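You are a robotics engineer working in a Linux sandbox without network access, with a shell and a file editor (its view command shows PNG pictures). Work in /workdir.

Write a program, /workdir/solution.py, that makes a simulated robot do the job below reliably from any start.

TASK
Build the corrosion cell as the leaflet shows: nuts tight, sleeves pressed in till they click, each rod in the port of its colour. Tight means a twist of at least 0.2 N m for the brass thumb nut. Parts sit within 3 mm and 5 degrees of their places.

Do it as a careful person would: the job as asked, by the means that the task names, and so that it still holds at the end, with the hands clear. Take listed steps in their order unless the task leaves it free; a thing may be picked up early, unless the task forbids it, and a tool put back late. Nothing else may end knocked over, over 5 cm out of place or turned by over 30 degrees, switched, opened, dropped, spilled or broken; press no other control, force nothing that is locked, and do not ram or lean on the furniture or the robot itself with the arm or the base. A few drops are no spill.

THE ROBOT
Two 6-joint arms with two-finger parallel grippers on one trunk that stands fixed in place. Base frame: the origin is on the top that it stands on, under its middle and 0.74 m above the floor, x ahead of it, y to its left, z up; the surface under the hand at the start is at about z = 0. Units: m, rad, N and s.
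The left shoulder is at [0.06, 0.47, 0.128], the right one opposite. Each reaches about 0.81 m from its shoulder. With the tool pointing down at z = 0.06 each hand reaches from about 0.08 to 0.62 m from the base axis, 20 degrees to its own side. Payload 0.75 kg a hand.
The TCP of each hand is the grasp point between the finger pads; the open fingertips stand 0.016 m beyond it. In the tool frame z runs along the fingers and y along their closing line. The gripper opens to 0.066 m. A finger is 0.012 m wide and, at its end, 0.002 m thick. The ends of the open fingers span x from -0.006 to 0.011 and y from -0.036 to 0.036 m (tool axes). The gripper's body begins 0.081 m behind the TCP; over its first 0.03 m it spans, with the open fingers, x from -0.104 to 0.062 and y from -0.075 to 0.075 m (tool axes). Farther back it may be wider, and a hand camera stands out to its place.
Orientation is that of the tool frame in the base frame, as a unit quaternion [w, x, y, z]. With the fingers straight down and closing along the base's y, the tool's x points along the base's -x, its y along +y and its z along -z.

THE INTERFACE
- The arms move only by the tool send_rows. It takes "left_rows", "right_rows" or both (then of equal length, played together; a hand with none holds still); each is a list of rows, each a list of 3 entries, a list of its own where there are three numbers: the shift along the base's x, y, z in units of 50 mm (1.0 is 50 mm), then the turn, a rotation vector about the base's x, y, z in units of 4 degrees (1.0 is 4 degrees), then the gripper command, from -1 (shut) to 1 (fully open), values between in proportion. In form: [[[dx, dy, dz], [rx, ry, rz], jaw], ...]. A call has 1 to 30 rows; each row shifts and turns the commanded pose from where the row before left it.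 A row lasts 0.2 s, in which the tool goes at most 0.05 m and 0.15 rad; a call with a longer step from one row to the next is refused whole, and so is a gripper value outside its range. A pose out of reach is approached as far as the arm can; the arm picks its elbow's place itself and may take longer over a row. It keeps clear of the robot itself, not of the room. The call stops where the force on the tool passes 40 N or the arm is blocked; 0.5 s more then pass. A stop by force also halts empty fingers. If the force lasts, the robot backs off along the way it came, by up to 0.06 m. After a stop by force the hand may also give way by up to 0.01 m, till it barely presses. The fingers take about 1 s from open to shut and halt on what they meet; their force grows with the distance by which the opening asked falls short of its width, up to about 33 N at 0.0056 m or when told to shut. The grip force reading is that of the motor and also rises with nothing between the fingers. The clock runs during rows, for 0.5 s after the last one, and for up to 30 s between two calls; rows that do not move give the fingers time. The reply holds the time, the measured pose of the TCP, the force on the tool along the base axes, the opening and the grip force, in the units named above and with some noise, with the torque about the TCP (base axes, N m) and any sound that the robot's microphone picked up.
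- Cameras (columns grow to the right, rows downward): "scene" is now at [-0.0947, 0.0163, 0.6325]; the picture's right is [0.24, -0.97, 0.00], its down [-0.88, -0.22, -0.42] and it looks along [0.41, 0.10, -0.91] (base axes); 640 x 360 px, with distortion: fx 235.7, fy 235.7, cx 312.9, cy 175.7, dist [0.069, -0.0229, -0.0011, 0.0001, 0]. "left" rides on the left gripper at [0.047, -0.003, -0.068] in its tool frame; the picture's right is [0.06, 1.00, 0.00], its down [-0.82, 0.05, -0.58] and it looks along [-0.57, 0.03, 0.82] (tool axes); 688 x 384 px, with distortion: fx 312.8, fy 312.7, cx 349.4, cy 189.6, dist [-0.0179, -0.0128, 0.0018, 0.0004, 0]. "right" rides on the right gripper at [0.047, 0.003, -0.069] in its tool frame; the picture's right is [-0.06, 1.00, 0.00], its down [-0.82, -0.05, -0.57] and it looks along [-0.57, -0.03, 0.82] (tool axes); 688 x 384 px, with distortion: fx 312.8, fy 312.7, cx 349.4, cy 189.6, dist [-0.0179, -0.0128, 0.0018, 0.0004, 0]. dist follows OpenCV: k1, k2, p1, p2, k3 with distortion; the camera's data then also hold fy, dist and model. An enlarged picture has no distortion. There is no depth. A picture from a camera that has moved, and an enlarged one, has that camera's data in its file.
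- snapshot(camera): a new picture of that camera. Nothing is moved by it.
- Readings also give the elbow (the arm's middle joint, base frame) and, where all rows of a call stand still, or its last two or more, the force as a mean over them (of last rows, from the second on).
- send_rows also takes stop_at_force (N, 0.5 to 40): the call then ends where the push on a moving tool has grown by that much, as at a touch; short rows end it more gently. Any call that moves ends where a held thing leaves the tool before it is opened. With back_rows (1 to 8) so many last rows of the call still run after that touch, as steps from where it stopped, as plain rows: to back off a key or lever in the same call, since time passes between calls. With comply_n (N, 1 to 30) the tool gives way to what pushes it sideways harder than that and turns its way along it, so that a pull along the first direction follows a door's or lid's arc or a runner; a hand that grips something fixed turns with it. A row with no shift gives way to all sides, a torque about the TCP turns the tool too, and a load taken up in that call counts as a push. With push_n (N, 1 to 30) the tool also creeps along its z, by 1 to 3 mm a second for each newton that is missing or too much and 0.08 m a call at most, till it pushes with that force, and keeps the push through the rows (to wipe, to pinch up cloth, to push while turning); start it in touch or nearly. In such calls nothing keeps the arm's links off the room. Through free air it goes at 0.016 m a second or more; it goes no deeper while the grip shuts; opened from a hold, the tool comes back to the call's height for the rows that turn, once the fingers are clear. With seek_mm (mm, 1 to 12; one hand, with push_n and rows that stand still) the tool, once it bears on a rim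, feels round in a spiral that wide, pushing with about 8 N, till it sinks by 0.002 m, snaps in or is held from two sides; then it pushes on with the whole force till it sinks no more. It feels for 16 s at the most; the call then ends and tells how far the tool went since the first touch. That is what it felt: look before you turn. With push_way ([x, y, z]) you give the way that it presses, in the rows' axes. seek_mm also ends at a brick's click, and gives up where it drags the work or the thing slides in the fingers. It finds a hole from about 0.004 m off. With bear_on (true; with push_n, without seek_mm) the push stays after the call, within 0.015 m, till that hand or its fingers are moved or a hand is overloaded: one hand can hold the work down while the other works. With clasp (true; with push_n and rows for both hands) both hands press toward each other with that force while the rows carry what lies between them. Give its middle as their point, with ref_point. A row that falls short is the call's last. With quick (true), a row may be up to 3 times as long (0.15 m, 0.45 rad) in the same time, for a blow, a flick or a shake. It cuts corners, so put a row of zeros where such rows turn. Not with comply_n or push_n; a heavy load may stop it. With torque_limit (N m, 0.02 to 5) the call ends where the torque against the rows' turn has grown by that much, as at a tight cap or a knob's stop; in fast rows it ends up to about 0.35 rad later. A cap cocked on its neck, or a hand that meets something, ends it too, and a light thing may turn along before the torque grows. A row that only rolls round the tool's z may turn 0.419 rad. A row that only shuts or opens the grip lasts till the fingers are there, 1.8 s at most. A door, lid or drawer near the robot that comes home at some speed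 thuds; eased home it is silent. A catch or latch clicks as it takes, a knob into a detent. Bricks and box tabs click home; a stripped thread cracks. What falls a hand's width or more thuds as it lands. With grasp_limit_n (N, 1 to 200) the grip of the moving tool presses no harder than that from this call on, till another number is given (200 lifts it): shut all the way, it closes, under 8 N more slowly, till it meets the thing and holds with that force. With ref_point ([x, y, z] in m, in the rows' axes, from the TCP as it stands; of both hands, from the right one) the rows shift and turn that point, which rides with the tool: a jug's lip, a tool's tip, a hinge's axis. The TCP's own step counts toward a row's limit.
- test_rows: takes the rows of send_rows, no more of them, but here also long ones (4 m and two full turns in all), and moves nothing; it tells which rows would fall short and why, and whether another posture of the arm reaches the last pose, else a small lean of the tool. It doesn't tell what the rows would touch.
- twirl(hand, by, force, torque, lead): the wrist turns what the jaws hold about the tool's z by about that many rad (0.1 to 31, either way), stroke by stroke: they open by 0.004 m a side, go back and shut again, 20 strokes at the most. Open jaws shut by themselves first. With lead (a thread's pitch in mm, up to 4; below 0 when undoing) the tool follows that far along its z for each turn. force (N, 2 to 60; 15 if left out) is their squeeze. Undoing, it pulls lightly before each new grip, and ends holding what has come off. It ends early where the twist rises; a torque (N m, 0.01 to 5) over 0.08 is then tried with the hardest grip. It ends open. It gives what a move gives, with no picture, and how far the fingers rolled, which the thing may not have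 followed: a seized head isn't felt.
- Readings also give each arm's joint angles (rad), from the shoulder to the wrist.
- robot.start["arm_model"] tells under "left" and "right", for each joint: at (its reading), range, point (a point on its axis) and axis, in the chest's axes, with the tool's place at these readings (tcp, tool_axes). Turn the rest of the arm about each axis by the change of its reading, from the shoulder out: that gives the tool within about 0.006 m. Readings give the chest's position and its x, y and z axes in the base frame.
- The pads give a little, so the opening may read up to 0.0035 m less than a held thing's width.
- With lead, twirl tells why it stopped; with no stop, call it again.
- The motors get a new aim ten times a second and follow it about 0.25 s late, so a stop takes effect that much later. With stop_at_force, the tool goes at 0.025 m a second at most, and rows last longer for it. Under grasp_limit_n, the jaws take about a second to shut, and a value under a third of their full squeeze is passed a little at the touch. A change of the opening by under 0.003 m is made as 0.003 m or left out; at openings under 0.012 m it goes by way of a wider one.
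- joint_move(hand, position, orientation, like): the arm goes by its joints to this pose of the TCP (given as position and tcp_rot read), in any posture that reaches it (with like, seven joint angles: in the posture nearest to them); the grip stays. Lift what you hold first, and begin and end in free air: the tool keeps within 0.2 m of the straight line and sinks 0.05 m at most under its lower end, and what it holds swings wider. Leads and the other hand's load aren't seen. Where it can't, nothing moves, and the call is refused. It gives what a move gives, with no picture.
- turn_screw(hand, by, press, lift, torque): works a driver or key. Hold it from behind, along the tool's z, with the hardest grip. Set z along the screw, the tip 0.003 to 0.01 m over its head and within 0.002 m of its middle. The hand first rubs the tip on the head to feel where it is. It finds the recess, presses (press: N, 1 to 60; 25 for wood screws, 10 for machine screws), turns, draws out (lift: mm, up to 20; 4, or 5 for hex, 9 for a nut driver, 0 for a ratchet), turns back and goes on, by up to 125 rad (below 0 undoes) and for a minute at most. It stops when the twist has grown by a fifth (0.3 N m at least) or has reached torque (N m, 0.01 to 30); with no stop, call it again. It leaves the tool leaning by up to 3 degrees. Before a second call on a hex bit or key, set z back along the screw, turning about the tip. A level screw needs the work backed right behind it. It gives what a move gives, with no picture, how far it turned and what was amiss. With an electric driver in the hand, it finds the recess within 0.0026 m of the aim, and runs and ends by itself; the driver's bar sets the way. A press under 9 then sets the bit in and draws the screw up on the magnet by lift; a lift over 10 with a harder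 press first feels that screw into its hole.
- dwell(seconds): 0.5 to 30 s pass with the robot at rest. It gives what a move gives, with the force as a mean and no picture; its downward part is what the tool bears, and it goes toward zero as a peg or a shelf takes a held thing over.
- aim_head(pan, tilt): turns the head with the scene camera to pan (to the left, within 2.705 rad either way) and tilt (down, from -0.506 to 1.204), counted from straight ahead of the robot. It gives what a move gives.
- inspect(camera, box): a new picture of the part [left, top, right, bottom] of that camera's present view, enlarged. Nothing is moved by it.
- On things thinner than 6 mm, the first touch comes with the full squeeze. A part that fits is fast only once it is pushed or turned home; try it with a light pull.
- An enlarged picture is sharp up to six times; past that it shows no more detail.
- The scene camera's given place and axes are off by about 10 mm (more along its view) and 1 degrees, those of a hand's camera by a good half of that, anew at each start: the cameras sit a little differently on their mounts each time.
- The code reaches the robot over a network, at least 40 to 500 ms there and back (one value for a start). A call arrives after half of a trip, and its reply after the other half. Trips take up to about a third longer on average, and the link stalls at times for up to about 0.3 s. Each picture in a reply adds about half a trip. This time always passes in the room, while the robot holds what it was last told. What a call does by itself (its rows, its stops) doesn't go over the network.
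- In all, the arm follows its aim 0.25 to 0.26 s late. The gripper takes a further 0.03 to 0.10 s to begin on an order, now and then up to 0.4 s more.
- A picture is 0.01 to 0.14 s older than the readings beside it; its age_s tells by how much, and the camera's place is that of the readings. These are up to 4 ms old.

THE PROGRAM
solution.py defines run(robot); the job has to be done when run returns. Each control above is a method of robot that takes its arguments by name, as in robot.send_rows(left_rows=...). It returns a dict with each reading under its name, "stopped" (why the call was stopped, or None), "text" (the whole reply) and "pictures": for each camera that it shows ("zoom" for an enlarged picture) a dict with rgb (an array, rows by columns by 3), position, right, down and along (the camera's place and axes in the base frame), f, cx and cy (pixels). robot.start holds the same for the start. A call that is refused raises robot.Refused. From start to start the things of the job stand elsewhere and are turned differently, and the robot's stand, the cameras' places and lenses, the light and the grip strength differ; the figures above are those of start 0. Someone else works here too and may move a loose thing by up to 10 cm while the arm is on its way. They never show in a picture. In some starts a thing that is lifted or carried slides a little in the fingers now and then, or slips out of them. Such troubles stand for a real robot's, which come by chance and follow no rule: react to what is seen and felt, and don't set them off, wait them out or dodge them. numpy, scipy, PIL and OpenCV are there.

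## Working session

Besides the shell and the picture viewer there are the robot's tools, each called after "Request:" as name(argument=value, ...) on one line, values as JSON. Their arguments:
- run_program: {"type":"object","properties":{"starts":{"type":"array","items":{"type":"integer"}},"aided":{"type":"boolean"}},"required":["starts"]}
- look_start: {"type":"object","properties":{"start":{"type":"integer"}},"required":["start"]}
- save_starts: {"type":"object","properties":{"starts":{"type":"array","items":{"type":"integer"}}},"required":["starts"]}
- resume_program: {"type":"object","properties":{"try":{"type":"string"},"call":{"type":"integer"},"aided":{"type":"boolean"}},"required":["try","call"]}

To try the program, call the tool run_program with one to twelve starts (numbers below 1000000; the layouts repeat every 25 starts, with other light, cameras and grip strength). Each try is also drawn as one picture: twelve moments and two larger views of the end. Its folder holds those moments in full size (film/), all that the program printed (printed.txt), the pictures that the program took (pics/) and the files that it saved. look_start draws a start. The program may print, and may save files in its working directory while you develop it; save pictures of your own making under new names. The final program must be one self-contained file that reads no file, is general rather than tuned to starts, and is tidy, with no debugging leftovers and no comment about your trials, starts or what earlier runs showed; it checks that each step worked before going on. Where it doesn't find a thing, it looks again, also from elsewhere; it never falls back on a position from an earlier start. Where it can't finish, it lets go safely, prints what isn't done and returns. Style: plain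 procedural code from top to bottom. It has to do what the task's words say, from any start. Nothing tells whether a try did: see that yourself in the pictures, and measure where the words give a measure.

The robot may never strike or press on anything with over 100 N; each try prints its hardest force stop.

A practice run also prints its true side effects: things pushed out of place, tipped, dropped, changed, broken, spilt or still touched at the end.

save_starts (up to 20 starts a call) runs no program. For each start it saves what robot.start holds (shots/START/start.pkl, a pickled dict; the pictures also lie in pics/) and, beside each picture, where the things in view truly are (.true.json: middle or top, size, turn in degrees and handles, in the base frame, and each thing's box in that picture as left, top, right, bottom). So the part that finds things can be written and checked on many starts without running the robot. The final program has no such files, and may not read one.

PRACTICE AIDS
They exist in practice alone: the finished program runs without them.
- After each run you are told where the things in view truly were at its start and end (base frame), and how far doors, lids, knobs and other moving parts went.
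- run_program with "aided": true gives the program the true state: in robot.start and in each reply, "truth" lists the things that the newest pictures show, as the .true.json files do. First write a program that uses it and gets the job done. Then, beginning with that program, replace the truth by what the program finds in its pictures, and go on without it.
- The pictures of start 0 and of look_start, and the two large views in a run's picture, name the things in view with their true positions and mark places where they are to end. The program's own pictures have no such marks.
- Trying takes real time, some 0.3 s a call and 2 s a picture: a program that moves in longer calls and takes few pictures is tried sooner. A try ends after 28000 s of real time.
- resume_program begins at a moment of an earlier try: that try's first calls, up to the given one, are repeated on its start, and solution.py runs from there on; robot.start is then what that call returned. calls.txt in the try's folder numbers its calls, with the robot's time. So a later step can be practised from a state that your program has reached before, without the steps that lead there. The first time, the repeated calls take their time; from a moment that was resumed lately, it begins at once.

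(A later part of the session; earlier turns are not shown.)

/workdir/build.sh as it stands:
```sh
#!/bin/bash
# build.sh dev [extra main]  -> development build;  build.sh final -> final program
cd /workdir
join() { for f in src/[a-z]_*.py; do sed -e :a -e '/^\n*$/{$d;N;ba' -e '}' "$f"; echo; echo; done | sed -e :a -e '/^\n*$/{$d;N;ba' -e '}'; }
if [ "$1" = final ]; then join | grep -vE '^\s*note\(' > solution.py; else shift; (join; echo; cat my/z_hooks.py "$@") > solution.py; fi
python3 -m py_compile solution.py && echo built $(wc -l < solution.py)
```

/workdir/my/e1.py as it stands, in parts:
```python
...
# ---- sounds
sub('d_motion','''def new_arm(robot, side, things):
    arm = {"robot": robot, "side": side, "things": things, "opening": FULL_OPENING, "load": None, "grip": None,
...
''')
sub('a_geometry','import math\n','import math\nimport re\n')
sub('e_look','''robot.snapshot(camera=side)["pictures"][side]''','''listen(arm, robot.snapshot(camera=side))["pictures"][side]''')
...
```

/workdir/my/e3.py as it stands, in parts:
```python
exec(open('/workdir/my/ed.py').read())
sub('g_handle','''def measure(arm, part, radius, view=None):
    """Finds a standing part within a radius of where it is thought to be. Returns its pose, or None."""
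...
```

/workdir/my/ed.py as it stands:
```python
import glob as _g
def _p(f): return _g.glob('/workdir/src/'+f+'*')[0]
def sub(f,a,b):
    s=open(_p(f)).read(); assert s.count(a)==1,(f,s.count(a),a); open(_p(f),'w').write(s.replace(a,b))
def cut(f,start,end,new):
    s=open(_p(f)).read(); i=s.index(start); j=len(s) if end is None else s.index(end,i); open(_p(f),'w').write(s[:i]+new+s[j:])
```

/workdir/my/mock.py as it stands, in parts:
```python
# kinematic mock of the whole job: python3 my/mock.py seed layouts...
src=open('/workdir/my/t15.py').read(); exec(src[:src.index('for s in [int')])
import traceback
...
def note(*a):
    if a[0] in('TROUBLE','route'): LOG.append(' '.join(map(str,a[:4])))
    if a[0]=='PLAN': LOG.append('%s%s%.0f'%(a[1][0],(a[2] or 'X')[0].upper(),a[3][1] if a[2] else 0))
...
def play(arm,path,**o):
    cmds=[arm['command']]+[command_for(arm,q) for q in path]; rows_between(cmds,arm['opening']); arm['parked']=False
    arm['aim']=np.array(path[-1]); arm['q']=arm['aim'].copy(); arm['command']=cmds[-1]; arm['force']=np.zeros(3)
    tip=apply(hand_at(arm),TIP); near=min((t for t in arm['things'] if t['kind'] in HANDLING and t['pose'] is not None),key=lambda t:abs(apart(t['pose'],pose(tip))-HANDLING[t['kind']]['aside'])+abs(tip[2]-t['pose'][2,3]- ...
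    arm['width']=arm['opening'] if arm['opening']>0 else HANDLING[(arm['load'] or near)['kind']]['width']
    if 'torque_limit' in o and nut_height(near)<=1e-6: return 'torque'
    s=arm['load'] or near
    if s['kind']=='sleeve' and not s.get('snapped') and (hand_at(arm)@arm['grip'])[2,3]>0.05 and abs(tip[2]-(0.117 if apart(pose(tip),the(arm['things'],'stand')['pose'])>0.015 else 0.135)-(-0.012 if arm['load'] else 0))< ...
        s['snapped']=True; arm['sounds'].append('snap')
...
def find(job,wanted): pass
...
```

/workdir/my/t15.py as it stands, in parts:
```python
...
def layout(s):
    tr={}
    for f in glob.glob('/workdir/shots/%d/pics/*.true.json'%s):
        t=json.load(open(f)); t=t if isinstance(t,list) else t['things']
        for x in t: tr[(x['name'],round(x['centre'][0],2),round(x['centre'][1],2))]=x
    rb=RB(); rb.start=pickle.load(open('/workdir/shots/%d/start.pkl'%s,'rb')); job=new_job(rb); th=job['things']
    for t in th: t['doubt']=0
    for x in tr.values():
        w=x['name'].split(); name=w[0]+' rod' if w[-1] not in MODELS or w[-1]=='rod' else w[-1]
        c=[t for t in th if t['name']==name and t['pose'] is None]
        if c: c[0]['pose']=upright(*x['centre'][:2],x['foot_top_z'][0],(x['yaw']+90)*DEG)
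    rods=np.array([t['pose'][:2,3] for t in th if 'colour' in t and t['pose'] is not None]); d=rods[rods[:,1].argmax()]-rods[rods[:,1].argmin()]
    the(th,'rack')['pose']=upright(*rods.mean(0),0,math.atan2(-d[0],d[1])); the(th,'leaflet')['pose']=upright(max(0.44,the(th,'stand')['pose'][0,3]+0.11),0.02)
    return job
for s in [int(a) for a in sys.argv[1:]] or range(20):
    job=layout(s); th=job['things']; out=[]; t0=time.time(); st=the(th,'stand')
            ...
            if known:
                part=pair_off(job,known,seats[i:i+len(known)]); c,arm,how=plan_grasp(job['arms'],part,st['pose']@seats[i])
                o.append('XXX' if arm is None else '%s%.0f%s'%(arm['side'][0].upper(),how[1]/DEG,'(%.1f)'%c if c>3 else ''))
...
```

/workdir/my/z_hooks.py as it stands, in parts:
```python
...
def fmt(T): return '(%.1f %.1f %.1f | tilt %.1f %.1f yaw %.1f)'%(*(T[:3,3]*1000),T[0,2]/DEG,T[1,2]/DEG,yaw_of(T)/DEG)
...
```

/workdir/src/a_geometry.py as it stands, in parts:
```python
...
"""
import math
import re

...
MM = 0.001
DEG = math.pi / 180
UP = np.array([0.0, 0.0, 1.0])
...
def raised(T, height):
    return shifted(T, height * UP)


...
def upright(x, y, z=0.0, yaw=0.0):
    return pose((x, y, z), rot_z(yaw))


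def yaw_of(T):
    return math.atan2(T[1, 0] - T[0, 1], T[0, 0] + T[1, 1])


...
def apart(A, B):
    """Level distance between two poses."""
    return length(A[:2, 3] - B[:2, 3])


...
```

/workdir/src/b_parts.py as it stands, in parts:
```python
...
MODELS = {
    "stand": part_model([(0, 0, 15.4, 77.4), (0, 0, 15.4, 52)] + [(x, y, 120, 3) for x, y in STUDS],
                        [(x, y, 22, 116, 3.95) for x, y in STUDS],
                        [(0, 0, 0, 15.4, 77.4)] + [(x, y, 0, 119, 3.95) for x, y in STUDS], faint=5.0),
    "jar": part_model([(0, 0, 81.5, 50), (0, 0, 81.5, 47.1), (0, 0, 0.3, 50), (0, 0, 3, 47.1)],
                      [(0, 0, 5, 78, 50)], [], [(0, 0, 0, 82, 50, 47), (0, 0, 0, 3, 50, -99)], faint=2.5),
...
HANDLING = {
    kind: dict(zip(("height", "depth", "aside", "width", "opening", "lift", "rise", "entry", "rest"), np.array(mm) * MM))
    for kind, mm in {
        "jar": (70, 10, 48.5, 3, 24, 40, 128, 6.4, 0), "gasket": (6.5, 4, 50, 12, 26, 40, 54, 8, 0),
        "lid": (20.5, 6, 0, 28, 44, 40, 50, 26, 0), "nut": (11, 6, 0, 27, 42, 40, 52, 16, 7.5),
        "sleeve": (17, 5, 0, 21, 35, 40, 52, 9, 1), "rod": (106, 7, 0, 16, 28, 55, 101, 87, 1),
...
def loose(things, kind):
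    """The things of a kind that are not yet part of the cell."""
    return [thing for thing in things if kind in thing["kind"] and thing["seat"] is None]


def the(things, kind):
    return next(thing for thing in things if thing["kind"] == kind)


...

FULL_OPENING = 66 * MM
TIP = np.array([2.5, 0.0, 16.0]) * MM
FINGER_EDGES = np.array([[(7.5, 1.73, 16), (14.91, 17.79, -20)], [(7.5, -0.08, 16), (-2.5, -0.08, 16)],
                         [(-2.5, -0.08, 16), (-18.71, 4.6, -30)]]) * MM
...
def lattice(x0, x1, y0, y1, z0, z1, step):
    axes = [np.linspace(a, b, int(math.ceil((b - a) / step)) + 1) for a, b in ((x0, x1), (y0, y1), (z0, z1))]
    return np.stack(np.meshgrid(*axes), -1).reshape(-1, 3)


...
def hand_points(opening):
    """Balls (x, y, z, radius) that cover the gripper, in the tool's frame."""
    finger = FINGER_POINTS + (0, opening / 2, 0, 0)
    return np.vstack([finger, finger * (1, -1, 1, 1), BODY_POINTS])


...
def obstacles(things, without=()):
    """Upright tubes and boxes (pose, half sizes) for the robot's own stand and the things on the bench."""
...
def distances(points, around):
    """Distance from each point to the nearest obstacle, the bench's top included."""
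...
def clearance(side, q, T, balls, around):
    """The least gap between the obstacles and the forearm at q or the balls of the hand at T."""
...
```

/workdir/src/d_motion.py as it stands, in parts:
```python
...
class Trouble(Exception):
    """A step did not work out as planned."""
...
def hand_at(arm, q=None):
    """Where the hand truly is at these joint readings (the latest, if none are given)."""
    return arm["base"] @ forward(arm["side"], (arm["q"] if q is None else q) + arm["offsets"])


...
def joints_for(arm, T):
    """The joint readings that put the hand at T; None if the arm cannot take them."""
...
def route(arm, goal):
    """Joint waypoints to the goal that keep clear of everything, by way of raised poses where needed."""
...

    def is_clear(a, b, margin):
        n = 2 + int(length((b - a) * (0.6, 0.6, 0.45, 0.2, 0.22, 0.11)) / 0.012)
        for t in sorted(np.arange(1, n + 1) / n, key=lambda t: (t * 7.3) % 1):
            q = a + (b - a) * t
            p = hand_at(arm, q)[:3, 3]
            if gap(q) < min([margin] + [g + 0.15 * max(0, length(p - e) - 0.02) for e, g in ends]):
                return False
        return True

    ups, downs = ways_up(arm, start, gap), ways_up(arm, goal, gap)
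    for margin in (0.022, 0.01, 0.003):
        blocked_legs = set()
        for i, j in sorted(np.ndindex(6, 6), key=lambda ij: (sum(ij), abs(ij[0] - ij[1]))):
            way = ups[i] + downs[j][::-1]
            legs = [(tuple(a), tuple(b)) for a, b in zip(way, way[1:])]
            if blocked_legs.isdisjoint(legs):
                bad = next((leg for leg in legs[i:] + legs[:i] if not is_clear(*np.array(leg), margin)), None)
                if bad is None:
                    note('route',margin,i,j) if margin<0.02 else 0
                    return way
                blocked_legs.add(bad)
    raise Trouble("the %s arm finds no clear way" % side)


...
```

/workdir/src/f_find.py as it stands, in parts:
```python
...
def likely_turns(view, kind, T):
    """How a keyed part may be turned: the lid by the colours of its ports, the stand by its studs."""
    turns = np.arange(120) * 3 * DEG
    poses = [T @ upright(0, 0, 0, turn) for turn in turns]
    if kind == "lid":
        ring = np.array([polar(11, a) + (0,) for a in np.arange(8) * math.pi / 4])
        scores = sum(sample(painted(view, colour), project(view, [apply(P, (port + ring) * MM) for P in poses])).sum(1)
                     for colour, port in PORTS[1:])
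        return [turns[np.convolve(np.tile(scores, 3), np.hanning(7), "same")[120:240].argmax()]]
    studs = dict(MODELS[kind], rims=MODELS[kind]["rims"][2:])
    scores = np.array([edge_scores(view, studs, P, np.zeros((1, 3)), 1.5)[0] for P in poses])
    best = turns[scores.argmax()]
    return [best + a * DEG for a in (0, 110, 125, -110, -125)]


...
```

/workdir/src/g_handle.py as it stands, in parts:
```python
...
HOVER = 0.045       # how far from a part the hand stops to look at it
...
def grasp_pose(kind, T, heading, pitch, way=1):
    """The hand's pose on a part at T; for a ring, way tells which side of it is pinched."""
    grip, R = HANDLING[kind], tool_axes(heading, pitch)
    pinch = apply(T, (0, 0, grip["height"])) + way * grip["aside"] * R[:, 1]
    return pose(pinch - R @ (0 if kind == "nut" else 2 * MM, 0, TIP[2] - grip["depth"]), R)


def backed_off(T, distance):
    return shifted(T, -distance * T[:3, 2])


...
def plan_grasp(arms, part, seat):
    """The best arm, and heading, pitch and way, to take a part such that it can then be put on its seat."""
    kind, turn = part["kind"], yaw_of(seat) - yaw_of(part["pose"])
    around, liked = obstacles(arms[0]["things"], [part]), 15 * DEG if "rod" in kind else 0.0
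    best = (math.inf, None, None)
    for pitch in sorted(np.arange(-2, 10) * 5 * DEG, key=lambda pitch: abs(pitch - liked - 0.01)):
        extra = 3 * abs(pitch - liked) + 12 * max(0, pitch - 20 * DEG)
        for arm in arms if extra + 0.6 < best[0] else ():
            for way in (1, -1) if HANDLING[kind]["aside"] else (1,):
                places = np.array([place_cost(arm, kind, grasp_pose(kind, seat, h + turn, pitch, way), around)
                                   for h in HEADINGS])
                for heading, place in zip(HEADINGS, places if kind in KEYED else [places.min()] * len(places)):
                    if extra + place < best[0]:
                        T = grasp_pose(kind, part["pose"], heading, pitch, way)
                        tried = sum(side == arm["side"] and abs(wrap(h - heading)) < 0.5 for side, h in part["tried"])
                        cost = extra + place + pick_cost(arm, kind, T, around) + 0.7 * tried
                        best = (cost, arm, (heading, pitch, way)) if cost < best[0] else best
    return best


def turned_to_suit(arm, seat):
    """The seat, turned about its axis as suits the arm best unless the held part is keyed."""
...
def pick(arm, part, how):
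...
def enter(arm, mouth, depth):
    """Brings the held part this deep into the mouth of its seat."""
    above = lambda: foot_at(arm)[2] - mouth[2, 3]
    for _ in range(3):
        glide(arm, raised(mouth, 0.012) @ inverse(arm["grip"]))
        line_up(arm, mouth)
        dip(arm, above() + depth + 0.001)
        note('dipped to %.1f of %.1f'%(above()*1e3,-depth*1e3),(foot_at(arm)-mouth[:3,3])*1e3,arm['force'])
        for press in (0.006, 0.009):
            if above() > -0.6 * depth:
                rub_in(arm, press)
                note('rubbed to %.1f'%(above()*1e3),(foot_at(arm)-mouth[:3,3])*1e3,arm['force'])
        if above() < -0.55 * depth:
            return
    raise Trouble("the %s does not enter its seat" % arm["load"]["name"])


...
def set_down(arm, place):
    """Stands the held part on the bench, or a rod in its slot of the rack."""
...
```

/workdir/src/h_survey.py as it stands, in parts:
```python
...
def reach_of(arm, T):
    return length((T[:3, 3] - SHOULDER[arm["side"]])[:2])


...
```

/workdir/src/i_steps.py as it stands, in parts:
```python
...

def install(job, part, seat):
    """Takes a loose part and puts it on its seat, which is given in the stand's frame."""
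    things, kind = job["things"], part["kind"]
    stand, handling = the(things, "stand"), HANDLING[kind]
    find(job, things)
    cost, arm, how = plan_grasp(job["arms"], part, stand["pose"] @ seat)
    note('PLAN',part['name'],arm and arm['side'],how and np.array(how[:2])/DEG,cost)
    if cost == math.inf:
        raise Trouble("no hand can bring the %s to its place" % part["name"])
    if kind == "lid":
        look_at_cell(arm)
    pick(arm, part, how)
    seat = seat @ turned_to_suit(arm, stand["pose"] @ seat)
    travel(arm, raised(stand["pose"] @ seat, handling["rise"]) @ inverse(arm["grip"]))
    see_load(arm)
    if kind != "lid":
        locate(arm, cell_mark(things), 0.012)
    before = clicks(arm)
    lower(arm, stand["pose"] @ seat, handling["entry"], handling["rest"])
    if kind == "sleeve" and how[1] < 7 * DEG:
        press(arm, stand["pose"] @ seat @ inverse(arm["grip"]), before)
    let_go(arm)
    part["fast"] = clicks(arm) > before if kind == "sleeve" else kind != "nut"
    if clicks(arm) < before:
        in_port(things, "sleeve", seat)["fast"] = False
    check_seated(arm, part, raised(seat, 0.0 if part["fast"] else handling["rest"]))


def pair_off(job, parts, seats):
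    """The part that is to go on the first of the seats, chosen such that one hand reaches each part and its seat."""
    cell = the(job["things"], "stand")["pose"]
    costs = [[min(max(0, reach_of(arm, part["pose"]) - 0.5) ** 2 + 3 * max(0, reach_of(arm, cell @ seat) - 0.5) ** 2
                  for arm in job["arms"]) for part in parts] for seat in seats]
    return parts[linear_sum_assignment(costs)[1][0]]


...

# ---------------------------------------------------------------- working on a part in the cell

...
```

```bash
cd /workdir; cat > my/e4.py <<'EOF'
exec(open('/workdir/my/ed.py').read())
cut('i_steps','def install(job','    if kind == "lid":\n        look_at_cell','''def install(arm, part, how, seat):
    """Takes a loose part and puts it on its seat, which is given in the stand's frame."""
    things, kind = arm["things"], part["kind"]
    stand, handling = the(things, "stand"), HANDLING[kind]
''')
cut('i_steps','def pair_off','# ---------------------------------------------------------------- working on a part','''def in_turn(job, parts, seats):
    """The parts, led by the one for the first of the seats, chosen such that one hand reaches each part and its seat."""
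    cell = the(job["things"], "stand")["pose"]
    costs = [[min(max(0, reach_of(arm, part["pose"]) - 0.5) ** 2 + 3 * max(0, reach_of(arm, cell @ seat) - 0.5) ** 2
                  for arm in job["arms"]) for part in parts] for seat in seats]
    return [parts[i] for i in linear_sum_assignment(costs)[1]]


def bring_nearer(job, part, seat):
    """Moves a part to a free place on the bench from which it can be brought to its seat. Returns whether it could."""
    arms, room = job["arms"], MODELS[part["kind"]]["radius"] + 0.025
    places = lattice(0.12, 0.42, -0.36, 0.36, 0, 0, 0.03)
    free = distances(places + 0.01 * UP, obstacles(job["things"], [part]))
    places = [upright(*p, yaw_of(part["pose"])) for p, gap in zip(places, free) if gap > room]
    places.sort(key=lambda T: max(reach_of(arm, T) for arm in arms))
    while places and "rod" not in part["kind"]:
        place = places[0]
        cost, arm, how = plan_grasp(arms, part, place)
        if cost < math.inf and plan_grasp(arms, dict(part, pose=place, tried=[]), seat)[0] < math.inf:
            note('PLAN','NEARER',arm['side'],np.array(how[:2])/DEG,cost,fmt(place))
            pick(arm, part, how)
            set_down(arm, place @ turned_to_suit(arm, place))
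            part["tried"] = []
            return True
        places = [T for T in places if apart(T, place) > 0.1]
    return False


def install_next(job, name, seats):
    """Puts one of the loose parts of this name on the first of the seats that are left for them."""
    things = job["things"]
    find(job, things)
    parts = in_turn(job, [thing for thing in things if thing["name"] == name and thing["seat"] is None], seats)
    seat = the(things, "stand")["pose"] @ seats[0]
    for _ in range(2):
        for part in parts:
            cost, arm, how = plan_grasp(job["arms"], part, seat)
            note('PLAN',part['name'],arm and arm['side'],how and np.array(how[:2])/DEG,cost)
            if cost < math.inf:
                return install(arm, part, how, seats[0])
        if not any(bring_nearer(job, part, seat) for part in parts):
            break
    raise Trouble("no hand can bring the %s to its place" % name)


''')
EOF
python3 my/e4.py; python3 - <<'EOF'
s=open('/workdir/my/t15.py').read()
s=s.replace("the(th,'leaflet')['pose']=upright(max(0.44,the(th,'stand')['pose'][0,3]+0.11),0.02)","L=pickle.load(open('/workdir/my/leaflets.pkl','rb'))[s]; L[0,3]=max(L[0,3],0.45); the(th,'leaflet')['pose']=L")
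s=s.replace("pair_off(job,known,seats[i:i+len(known)])","in_turn(job,known,seats[i:i+len(known)])[0]")
open('/workdir/my/t15.py','w').write(s)
s=open('/workdir/my/mock.py').read()
s=s.replace("(hand_at(arm)@arm['grip'])[2,3]>0.05","tip[2]>0.05")
open('/workdir/my/mock.py','w').write(s)
EOF
(timeout 570 python3 my/mock.py 0 2 3 4 5 6 7 8 9 > my/m0.txt 2>&1 &); timeout 570 python3 my/mock.py 0 12 13 14 15 16 17 18 19 > my/m1.txt 2>&1; sleep 5; cut -c1-300 my/m0.txt my/m1.txt
```

```text
2 348s FAILED a step failed 7 times jR0 gL0 lL15 nR0 nR0 nR0 sR10 sL10 sR0 sR10 sR0 sX0 TROUBLE no hand can bring the sleeve to its place  sX0 TROUBLE no hand can bring the sleeve to its place  sX0 TROUBLE no hand can bring the sleeve to its place  sX0 TROUBLE no hand can bring the sleeve to its pla
3 73s ok clicks 6 jL0 gL0 lL0 nR0 nR0 nR-10 sR0 sR0 sR0 sL0 sR0 sR20 gR15 rR15 rR15 yR15 bR15 pR15
4 68s ok clicks 6 jL0 gL0 lL0 nR0 nR0 nR0 sR5 sR0 sR0 sR0 sL0 sR0 gR15 rR15 rR15 yR15 bR15 pR15
5 71s ok clicks 6 jL0 gL0 lL0 nR0 nR5 nR0 sR0 sL0 sR0 sR0 sL0 sR0 gR15 rR15 rR15 yR15 bR15 pR15
12 57s ok clicks 6 jR0 gL0 lL15 nR0 nR-5 nR25 sR0 sR5 sR0 sR-5 sL10 sR0 gR15 rR15 rR15 yR15 bR15 pR15
13 320s FAILED a step failed 7 times jL0 gL0 lL5 nR-10 nX0 nR10 nX0 TROUBLE no hand can bring the nut to its place  nX0 TROUBLE no hand can bring the nut to its place  nX0 TROUBLE no hand can bring the nut to its place  nX0 TROUBLE no hand can bring the nut to its place  nX0 TROUBLE no hand can brin
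14 54s ok clicks 6 jR15 gR0 lL20 nR15 nR0 nR0 sR5 sR25 sR0 sR5 sR0 sR0 gR15 rR15 rR20 yR15 bR15 pR15 route 0.003 0 1
15 57s ok clicks 6 jR0 gL0 lL15 nR10 nR0 nR5 sR0 sL5 sR0 sR0 sL10 sR5 gR15 rR15 rR15 yR15 bR15 pR15
16 53s ok clicks 6 jL15 gL0 lL15 nR5 nR5 nR0 sR0 sR0 sR0 sR0 sL10 sR10 gR15 rR15 route 0.01 4 0 rR15 yR15 bR15 pR15
```

```bash
cd /workdir; cat > my/t29.py <<'EOF'
src=open('/workdir/my/t15.py').read(); exec(src[:src.index('for s in [int')])
for s in range(20):
    job=layout(s); th=job['things']; L=the(th,'leaflet')['pose']
    print(s,'L%.0f'%(L[0,3]*1e3),'rack',(the(th,'rack')['pose'][:2,3]*1e3).round(),' '.join('%s(%.0f,%.0f)'%(t['kind'][0]+t['kind'][1],*(t['pose'][:2,3]*1e3)) for t in th if t['pose'] is not None and t['kind'] in('stand','jar','gasket','lid','nut','sleeve')))
EOF
python3 my/t29.py
```

```text
0 L486 rack [ 380. -250.] st(163,-66) ja(121,155) ga(361,117) li(322,402) nu(260,-205) nu(178,-325) nu(278,-297) sl(234,-438) sl(202,-208) sl(59,-300)
1 L450 rack [ 292. -292.] st(174,-1) ja(88,167) ga(250,191) li(233,389) nu(62,-158) nu(225,-471) nu(128,-179) sl(109,-322) sl(316,-41) sl(152,-130)
2 L470 rack [ 411. -296.] st(326,-60) ja(158,-43) ga(406,137) li(314,320) nu(188,-137) nu(139,-234) nu(280,-341) sl(448,-62) sl(273,-182) sl(487,-466)
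3 L450 rack [ 357. -298.] st(201,11) ja(195,169) ga(365,76) li(446,364) nu(55,-152) nu(241,-142) nu(424,-313) sl(366,-116) sl(119,-283) sl(184,-309)
4 L472 rack [ 387. -178.] st(242,-28) ja(167,173) ga(354,145) li(286,358) nu(309,-187) nu(378,-375) nu(168,-333) sl(126,-77) sl(393,-506) sl(547,-245)
5 L450 rack [ 391. -235.] st(157,18) ja(395,381) ga(349,78) li(208,265) nu(455,-451) nu(128,-119) nu(352,-421) sl(318,-29) sl(303,-374) sl(282,-94)
6 L458 rack [ 380. -250.] st(307,-6) ja(142,143) ga(362,163) li(271,365) nu(362,-488) nu(314,-423) nu(266,-151) sl(217,-134) sl(180,-93) sl(143,-173)
7 L522 rack [ 450. -287.] st(330,0) ja(205,160) ga(424,176) li(336,390) nu(563,-232) nu(514,-326) nu(247,-443) sl(320,-131) sl(257,-222) sl(389,-269)
8 L528 rack [ 395. -285.] st(279,2) ja(284,180) ga(432,207) li(326,382) nu(358,-504) nu(281,-306) nu(293,-167) sl(251,-375) sl(467,-324) sl(405,23)
9 L472 rack [ 361. -277.] st(186,11) ja(207,178) ga(354,181) li(305,372) nu(323,62) nu(295,-486) nu(424,-265) sl(393,-27) sl(344,-24) sl(475,-383)
10 L470 rack [ 351. -246.] st(165,-29) ja(198,162) ga(359,186) li(255,371) nu(461,-288) nu(535,-268) nu(259,-167) sl(256,-421) sl(171,-213) sl(325,31)
11 L468 rack [ 392. -269.] st(252,-6) ja(172,195) ga(359,194) li(360,360) nu(369,-470) nu(234,-202) nu(125,-32) sl(265,-141) sl(395,16) sl(393,-102)
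12 L532 rack [ 411. -313.] st(330,-50) ja(213,117) ga(406,120) li(312,323) nu(327,-422) nu(479,-281) nu(441,-76) sl(209,-465) sl(202,-12) sl(97,-225)
13 L484 rack [ 410. -257.] st(330,0) ja(150,142) ga(391,158) li(369,351) nu(453,28) nu(568,-234) nu(305,-174) sl(155,-4) sl(276,-385) sl(276,-290)
14 L504 rack [ 428. -317.] st(386,-57) ja(304,111) ga(203,-14) li(199,282) nu(545,-396) nu(321,-262) nu(330,-469) sl(137,-370) sl(550,-311) sl(432,-517)
15 L500 rack [ 430. -300.] st(330,-50) ja(123,-102) ga(343,138) li(386,414) nu(230,-417) nu(443,-98) nu(287,-177) sl(187,51) sl(334,-248) sl(238,-183)
16 L554 rack [ 416. -318.] st(347,-42) ja(422,265) ga(344,140) li(114,176) nu(524,-355) nu(336,-195) nu(287,-342) sl(206,-435) sl(252,-271) sl(177,-134)
17 L476 rack [ 385. -277.] st(173,-2) ja(170,181) ga(329,195) li(262,371) nu(300,-180) nu(308,-473) nu(322,-321) sl(206,-232) sl(355,5) sl(317,-84)
18 L474 rack [ 380. -250.] st(268,9) ja(237,174) ga(375,165) li(350,397) nu(514,-238) nu(164,-335) nu(208,-408) sl(131,-151) sl(585,-323) sl(107,22)
19 L454 rack [ 366. -260.] st(298,0) ja(110,171) ga(370,168) li(255,347) nu(177,-122) nu(183,-344) nu(182,-71) sl(221,111) sl(439,-347) sl(132,-61)
```

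View /workdir/shots/13/pics/000_scene.png

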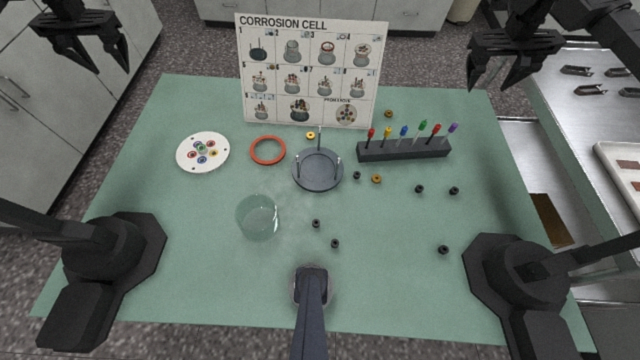

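```bash
cd /workdir; cat > my/t30.py <<'EOF'
exec(open('/workdir/my/dev.py').read())
note=lambda *a:None
job=pickle.load(open('/workdir/runs/032_start13/states/252.pkl','rb'))['job']; th=job['things']
part=min(loose(th,'nut'),key=lambda t:abs(t['pose'][1,3])); print(fmt(part['pose']),fmt(the(th,'leaflet')['pose']))
around=obstacles(th,[part])
for arm in job['arms']:
  for pitch in range(-30,50,5):
    row=[]
    for h in range(0,360,10):
        T=grasp_pose('nut',part['pose'],h*DEG,pitch*DEG); P=[T,backed_off(T,HOVER),raised(T,0.04)]; Q=[joints_for(arm,p) for p in P]
        if any(q is None for q in Q): row.append('  .'); continue
        g=min(clearance(arm['side'],q,p,hand_points(0.042),around) for q,p in zip(Q,P))*1e3
        row.append('%3.0f'%g if g>-10 else '  x')
    print(arm['side'][0],'%3d'%pitch,''.join(row))
EOF
python3 my/t30.py
```

```text
(567.0 -240.8 0.0 | tilt 0.00 0.00 yaw -0.00) (510.0 36.0 0.0 | tilt 0.00 0.00 yaw -2.00)
r -30   .  .  .  .  .  .  .  .  .  .  .  x  x  x  x  x  x  x  x  x  x  x -9  3 11 11 11 11 11 11 11  .  .  .  .  .
r -25   .  .  .  .  .  .  .  .  .  .  x  x  x  x  x  x  x  x  x  x  . -2  1 11 11 11 11 11 11 11 11 11  .  .  .  .
r -20   .  .  .  .  .  .  .  .  .  .  x  x  x  x  x  x  x  x  x -7  .  . 11 11 11 11 11 11 11 11 11 11  .  .  .  .
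r -15   .  .  .  .  .  .  .  .  .  x  x  x  x  x  x  x  x  x  x -8  .  .  6 11 11  9  8  8  8 11 11  4 -6  .  .  .
r -10   .  .  .  .  .  .  .  x  x  x  x  x  x  x  x  x  x  x  x  x  .  .  1  6  3  1 -1 -1  0  4  7 -3  x  x  x  .
r  -5   x  x  x  x  x  x  x  x  x  x  x -9  x  x  x  x  x  x  x  x  .  . -3 -1 -4 -7 -9 -9 -8 -2 -0 -9  x  x  x  x
r   0   x  x  x  x  x  x  x  x  x  x  x -7 -8  x  x  x  x  x  x  x  .  . -8 -6  x  x  x  x  x -7 -8  x  x  x  x  x
r   5   x  x  x  x  x  x  x  x  x  x  x -2 -0 -9  x  x  x  x  x  x  .  .  x  x  x  x  x  x  x-10  x  x  x  x  x  x
r  10   x  x -6  x  x  x  x  x  x  x -9 -2  6 -3  x  x  x  .  .  .  .  .  .  .  .  x  x  x  x  x  x  x  x  x  x  x
r  15   x -8  0 -8  x  x  x  x  x  x -3  2  7  4 -6  .  .  .  .  .  .  .  .  .  .  .  .  x  x  x  x  x  x  x  x  x
r  20   x -2  5 -1 -7  x -8 -7  x -8 -2  5  9  9  .  .  .  .  .  .  .  .  .  .  .  .  .  .  x  x  x  x  x  x  x  x
r  25  -5  3  8  5  3  2  4  5  3  3  5  8  8  8  .  .  .  .  .  .  .  .  .  .  .  .  .  .  x  x  x  x  x  x  x  x
r  30  -0  8  8  8  8  8  8  8  8  8  8  8  8  .  .  .  .  .  .  .  .  .  .  .  .  .  .  .  .  x  x  x  x  x  x-10
r  35   5  8  8  8  8  8  8  8  8  8  8  8  8  .  .  .  .  .  .  .  .  .  .  .  .  .  .  .  .  x  x  x  x  x  x -5
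r  40   7 -6  .  .  8  8  8  8  8  8  8  8  8  .  .  .  .  .  .  .  .  .  .  .  .  .  .  .  .  x  x  x  x  x  x -2
r  45 -10  .  .  .  4  7  7  7  7  7  7  7  .  .  .  .  .  .  .  .  .  .  .  .  .  .  .  .  .  x  x  x  x  x -9 -4
l -30   .  .  .  .  .  .  .  .  .  .  .  .  .  .  .  .  .  .  .  .  .  .  .  .  .  .  .  .  .  .  .  .  .  .  .  .
l -25   .  .  .  .  .  .  .  .  .  .  .  .  .  .  .  .  .  .  .  .  .  .  .  .  .  .  .  .  .  .  .  .  .  .  .  .
l -20   .  .  .  .  .  .  .  .  .  .  .  .  .  .  .  .  .  .  .  .  .  .  .  .  .  .  .  .  .  .  .  .  .  .  .  .
l -15   .  .  .  .  .  .  .  .  .  .  .  .  .  .  .  .  .  .  .  .  .  .  .  .  .  .  .  .  .  .  .  .  .  .  .  .
l -10   .  .  .  .  .  .  .  .  .  .  .  .  .  .  .  .  .  .  .  .  .  .  .  .  .  .  .  .  .  .  .  .  .  .  .  .
l  -5   .  .  .  .  .  .  .  .  .  .  .  .  .  .  .  .  .  .  .  .  .  .  .  .  .  .  .  .  .  .  .  .  .  .  .  .
l   0   .  .  .  .  .  .  .  .  .  .  .  .  .  .  .  .  .  .  .  .  .  .  .  .  .  .  .  .  .  .  .  .  .  .  .  .
l   5   .  .  .  .  .  .  .  .  .  .  .  .  .  .  .  .  .  .  .  .  .  .  .  .  .  .  .  .  .  .  .  .  .  .  .  .
l  10   .  .  .  .  .  .  .  .  .  .  .  .  .  .  .  .  .  .  .  .  .  .  .  .  .  .  .  .  .  .  .  .  .  .  .  .
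l  15   .  .  .  .  .  .  .  .  .  .  .  .  .  .  .  .  .  .  .  .  .  .  .  .  .  .  .  .  .  .  .  .  .  .  .  .
l  20   .  .  .  .  .  .  .  .  .  .  .  .  .  .  .  .  .  .  .  .  .  .  .  .  .  .  .  .  .  .  .  .  .  .  .  .
l  25   .  .  .  .  .  .  .  .  .  .  .  .  .  .  .  .  .  .  .  .  .  .  .  .  .  .  .  .  .  .  .  .  .  .  .  .
l  30   .  .  .  .  .  .  .  .  .  .  .  .  .  .  .  .  .  .  .  .  .  .  .  .  .  .  .  .  .  .  .  .  .  .  .  .
l  35   .  .  .  .  .  .  .  .  .  .  .  .  .  .  .  .  .  .  .  .  .  .  .  .  .  .  .  .  .  .  .  .  .  .  .  .
l  40   .  .  .  .  .  .  .  .  .  .  .  .  .  .  .  .  .  .  .  .  .  .  .  .  .  .  .  .  .  .  .  .  .  .  .  .
l  45   .  .  .  .  .  .  .  .  .  .  .  .  .  .  .  .  .  .  .  .  .  .  .  .  .  .  .  .  .  .  .  .  .  .  .  .
```

```bash
cd /workdir; grep "STEP\|PLAN" runs/032_start13/log.txt | cut -c1-100; sed -i "s#states/252.pkl#states/'+sys.argv[1]+'.pkl#; s/for arm in job\['arms'\]:/the(th,'leaflet')['pose'][0,3]-=float(sys.argv[2])\nfor arm in job['arms']:/; s/range(-30,50,5)/range(-30,35,5)/" my/t30.py; python3 my/t30.py $(grep "STEP install_next \['nut" runs/032_start13/log.txt | head -1 | sed -E 's/^\[([0-9]+).*/\1/') 0.015
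```

```text
[0|0|0] STEP clear_the_view [] 
[9|16|14] STEP calibrate_all [] 
[75|141|284] STEP install_next ['jar'] 
[75|141|285] PLAN jar left [290.   0.] 0.8094624495243905
[108|222|396] STEP install_next ['gasket'] 
[108|222|399] PLAN gasket left [320.   0.] 2.0812403207830306
[139|281|490] STEP install_next ['lid'] 
[139|281|491] PLAN lid left [340.   5.] 1.0874923652316848
[163|330|585] STEP install_next ['nut'] 
[163|330|586] PLAN nut right [50. 10.] 3.017924121264098
[214|428|746] STEP install_next ['nut'] 
[214|428|748] PLAN nut left [240.  20.] 4.8370734462681195
[252|506|859] STEP install_next ['nut'] 
[252|506|861] PLAN nut right [300. -10.] 3.102959517373881
(458.3 22.0 0.0 | tilt 0.00 0.00 yaw 0.00) (510.0 36.0 0.0 | tilt 0.00 0.00 yaw -2.00)
r -30   .  .  .  .  .  .  .  .  .  .  .  .  .  .  .  .  .  x  x  x  x  x  x  .  x  x  x  x  x  x  .  .  .  .  .  .
r -25   .  .  .  .  .  .  .  .  .  .  .  .  .  .  .  .  .  x  x  x  x  x  x  .  x  x  x  x  x  x  .  .  .  .  .  .
r -20   .  .  .  .  .  .  .  .  .  .  .  .  .  .  .  .  .  .  x  x  x  x  x  .  x  x  x  x  x  .  .  .  .  .  .  .
r -15   .  .  .  .  .  .  .  .  .  .  .  .  .  .  .  .  .  .  .  .  x  x  x  .  x  x  x  x  .  .  .  .  .  .  .  .
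r -10   .  .  .  .  .  .  .  .  .  .  .  .  .  .  .  .  .  .  .  .  .  .  .  .  .  .  .  .  .  .  .  .  .  .  .  .
r  -5   .  .  .  .  .  .  .  .  .  .  .  .  .  .  .  .  .  .  .  .  .  .  .  .  .  .  .  .  .  .  .  .  .  .  .  .
r   0   .  .  .  .  .  .  .  .  .  .  .  .  .  .  .  .  .  .  .  .  .  .  .  .  .  .  .  .  .  .  .  .  .  .  .  .
r   5   .  .  .  .  .  .  .  .  .  .  .  .  .  .  .  .  .  .  .  .  .  .  .  .  .  .  .  .  .  .  .  .  .  .  .  .
r  10   .  .  .  .  .  .  .  .  .  .  .  .  .  .  .  .  .  .  .  .  .  .  .  .  .  .  .  .  .  .  .  .  .  .  .  .
r  15   .  .  x  x  x  x  x  x  x  x  .  .  .  .  .  .  .  .  .  .  .  .  .  .  .  .  .  .  .  .  .  .  .  .  .  .
r  20   x  x  x  x  x  x  x  x  x  x  x  .  .  .  .  .  .  .  .  .  .  .  .  .  .  .  .  .  .  .  .  .  .  .  .  .
r  25   x  x  x  x  x  x  x  x  x  x  x  x  .  .  .  .  .  .  .  .  .  .  .  .  .  .  .  .  .  .  .  .  .  .  .  x
r  30   x  x  x  x  x  x  x  x  x  x  x  x  .  .  .  .  .  .  .  .  .  .  .  .  .  .  .  .  .  .  .  .  .  .  .  x
l -30   .  .  .  .  .  x -9 -2 -1 -9  x  x  x  .  x  x  x  x  x  x  x  x  .  .  .  .  .  .  .  .  .  .  .  .  .  .
l -25   .  .  .  .  .  x -1  2 -7  x  x  x  x  .  x  x  x  x  x  x  x  x  .  .  .  .  .  .  .  .  .  .  .  .  .  .
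l -20   .  .  .  .  . -8  4 -2  x  x  x  x  x  .  x  x  x  x  x  x  x  x  .  .  .  .  .  .  .  .  .  .  .  .  .  .
l -15   .  .  .  .  .  2  2 -9  x  x  x  x  x  .  x  x  x  x  x  x  x  x  .  .  .  .  .  .  .  .  .  .  .  .  .  .
l -10   .  .  .  .  .  3 -4  x  x  x  x  x  x  .  x  x  x  x  x  x  x  x  .  .  .  .  .  .  .  .  .  .  .  .  .  .
l  -5   .  .  .  .  . -2  x  x  x  x  x  x  x  .  x  x -8 -6 -9  x  x  x  .  .  .  .  .  .  .  .  .  .  .  .  .  .
l   0   .  .  .  .  .  .  .  .  .  .  .  .  .  .  .  .  .  .  .  .  .  .  .  .  .  .  .  .  .  .  .  .  .  .  .  .
l   5   x  x  x  x  .  .  .  .  .  .  .  .  .  .  .  .  .  .  .  .  .  .  . -3  x  x  x  x  x  x  x  x  x  x  x  x
l  10   x  x  x  x  .  .  .  .  .  .  .  .  .  .  .  .  .  .  .  .  .  .  .  2 -4  x  x  x  x  x  x  x  x  x  x  x
l  15   x  x  x  x  .  .  .  .  .  .  .  .  .  .  .  .  .  .  .  .  .  .  .  9  2 -9  x  x  x  x  x  x  x  x  x  x
l  20   x  x  x  x  .  .  .  .  .  .  .  .  .  .  .  .  .  .  .  .  .  .  .  4  4 -2  x  x  x  x  x  x  x  x  x  x
l  25   x  x  x  x  .  .  .  .  .  .  .  .  .  .  .  .  .  .  .  .  .  .  . -2 -1  2 -7  x  x  x  x  x  x  x  x  x
l  30   x  x  x  x  .  .  .  .  .  .  .  .  .  .  .  .  .  .  .  .  .  .  . -7 -5 -2 -1 -9  x  x  x  x  x  x  x  x
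```

```bash
cd /workdir; cat > my/e5.py <<'EOF'
exec(open('/workdir/my/ed.py').read())
sub('i_steps','''    for _ in range(2):
        for part in parts:''','''    for _ in range(3):
        for part in parts:''')
sub('i_steps','''for part in parts):
            break
''','''for part in parts):
            the(things, "leaflet")["doubt"] = -SPARE
''')
sub('g_handle','np.arange(-2, 10) * 5 * DEG','np.arange(-4, 10) * 5 * DEG')
sub('b_parts','''FULL_OPENING = 66 * MM
''','''FULL_OPENING = 66 * MM
SPARE = 6 * MM      # by so much the balls that cover the gripper's body exceed it
''')
EOF
python3 my/e5.py; timeout 500 python3 my/mock.py 0 13 6 | cut -c1-300;  ./build.sh dev; cp -r src/* my/backup/src_033/
```

```text
built 2076
```

```bash
cd /workdir; (timeout 200 python3 my/mock.py 0 6 | cut -c1-300) & timeout 200 python3 my/mock.py 3 8 | cut -c1-300; wait
```

```text
6 65s ok clicks 6 jL0 gL0 lL0 nR5 nR-10 nR0 sR0 sL0 sR0 sR0 sL0 sR0 gR15 rR15 route 0.003 1 0 rR15 yR15 bR20 pR20
8 74s ok clicks 6 jL0 gL0 lL0 nR-15 nR0 nR0 sL5 sR0 sR0 sL0 sR0 sR5 gR15 rR15 rR15 yR15 bR15 pR15 route 0.003 0 2
```

```bash
cd /workdir; cat > my/e6.py <<'EOF'
exec(open('/workdir/my/ed.py').read())
cut('d_motion','    for margin in (0.022, 0.01, 0.003):','    raise Trouble("the %s arm finds no clear way"','''    for across, rising in ((0.022, 0.022), (0.022, 0.008), (0.022, 0.0), (0.01, 0.0), (0.003, -0.003)):
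        for i, j in sorted(np.ndindex(6, 6), key=lambda ij: (sum(ij), abs(ij[0] - ij[1]))):
            way = ups[i] + downs[j][::-1]
            legs = [(tuple(a), tuple(b)) for a, b in zip(way, way[1:])]
            if is_clear(*legs.pop(i), across) and all(is_clear(*leg, rising) for leg in legs):
                note('route',across,rising,(i,j,[round(gap(q)*1e3) for q in way])) if rising<0.02 else 0
                return way
''')
sub('d_motion','''    def is_clear(a, b, margin):
        n = 2''','''    @functools.cache
    def is_clear(a, b, margin):
        a, b = np.array(a), np.array(b)
        n = 2''')
sub('a_geometry','import math\n','import functools\nimport math\n')
EOF
python3 my/e6.py; (timeout 300 python3 my/mock.py 0 6 1 0| cut -c1-400) & timeout 300 python3 my/mock.py 3 8 14 16| cut -c1-400; wait
```

```text
8 74s ok clicks 6 jL0 gL0 lL0 nR-15 nR0 nR0 sL5 sR0 sR0 sL0 sR0 sR5 gR15 rR15 rR15 yR15 bR15 pR15 route 0.022 0.0 (0, 2, [16, 58, 8, 12])
14 55s ok clicks 6 jR0 gR0 lL20 nR-15 nR0 nR0 sL15 sR0 sR-15 sR5 sR-10 sL25 gR15 rR15 rR20 yR15 bR15 pR15 route 0.022 0.0 (0, 2, [16, 84, 21, 13])
16 58s ok clicks 6 jL15 gL0 lL15 nR5 nR5 nR0 sR0 sR35 route 0.022 0.0 (3, 0, [9, 6, 17, 47, 24]) sR0 sR0 sL10 sR0 gR15 rR15 route 0.022 0.0 (0, 2, [16, 56, 6, 13]) rR15 yR15 bR15 pR15
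6 61s ok clicks 6 jL0 gL0 lL0 nR5 nR-10 nR0 sR0 sL0 sR0 sR0 sL0 sR0 gR15 rR15 route 0.022 0.0 (0, 2, [16, 80, 17, 13]) rR15 yR15 bR20 pR20
1 61s ok clicks 6 jL0 gL0 lL0 nR0 nR-5 nR0 sR0 sR0 sR5 sR0 sR0 sR-5 gR15 rR15 rR15 yR15 bR15 route 0.022 0.008 (1, 1, [16, 56, 25, 13]) pR15
0 80s ok clicks 6 jL0 gL0 lL5 nR0 nR0 nR0 sL0 sL0 sR0 sR0 sL0 sR0 gR15 rR15 rR15 yR15 bR15 pR15
```

```bash
cd /workdir; ./build.sh dev; cp -r src/* my/backup/src_033/
```

```text
built 2075
```

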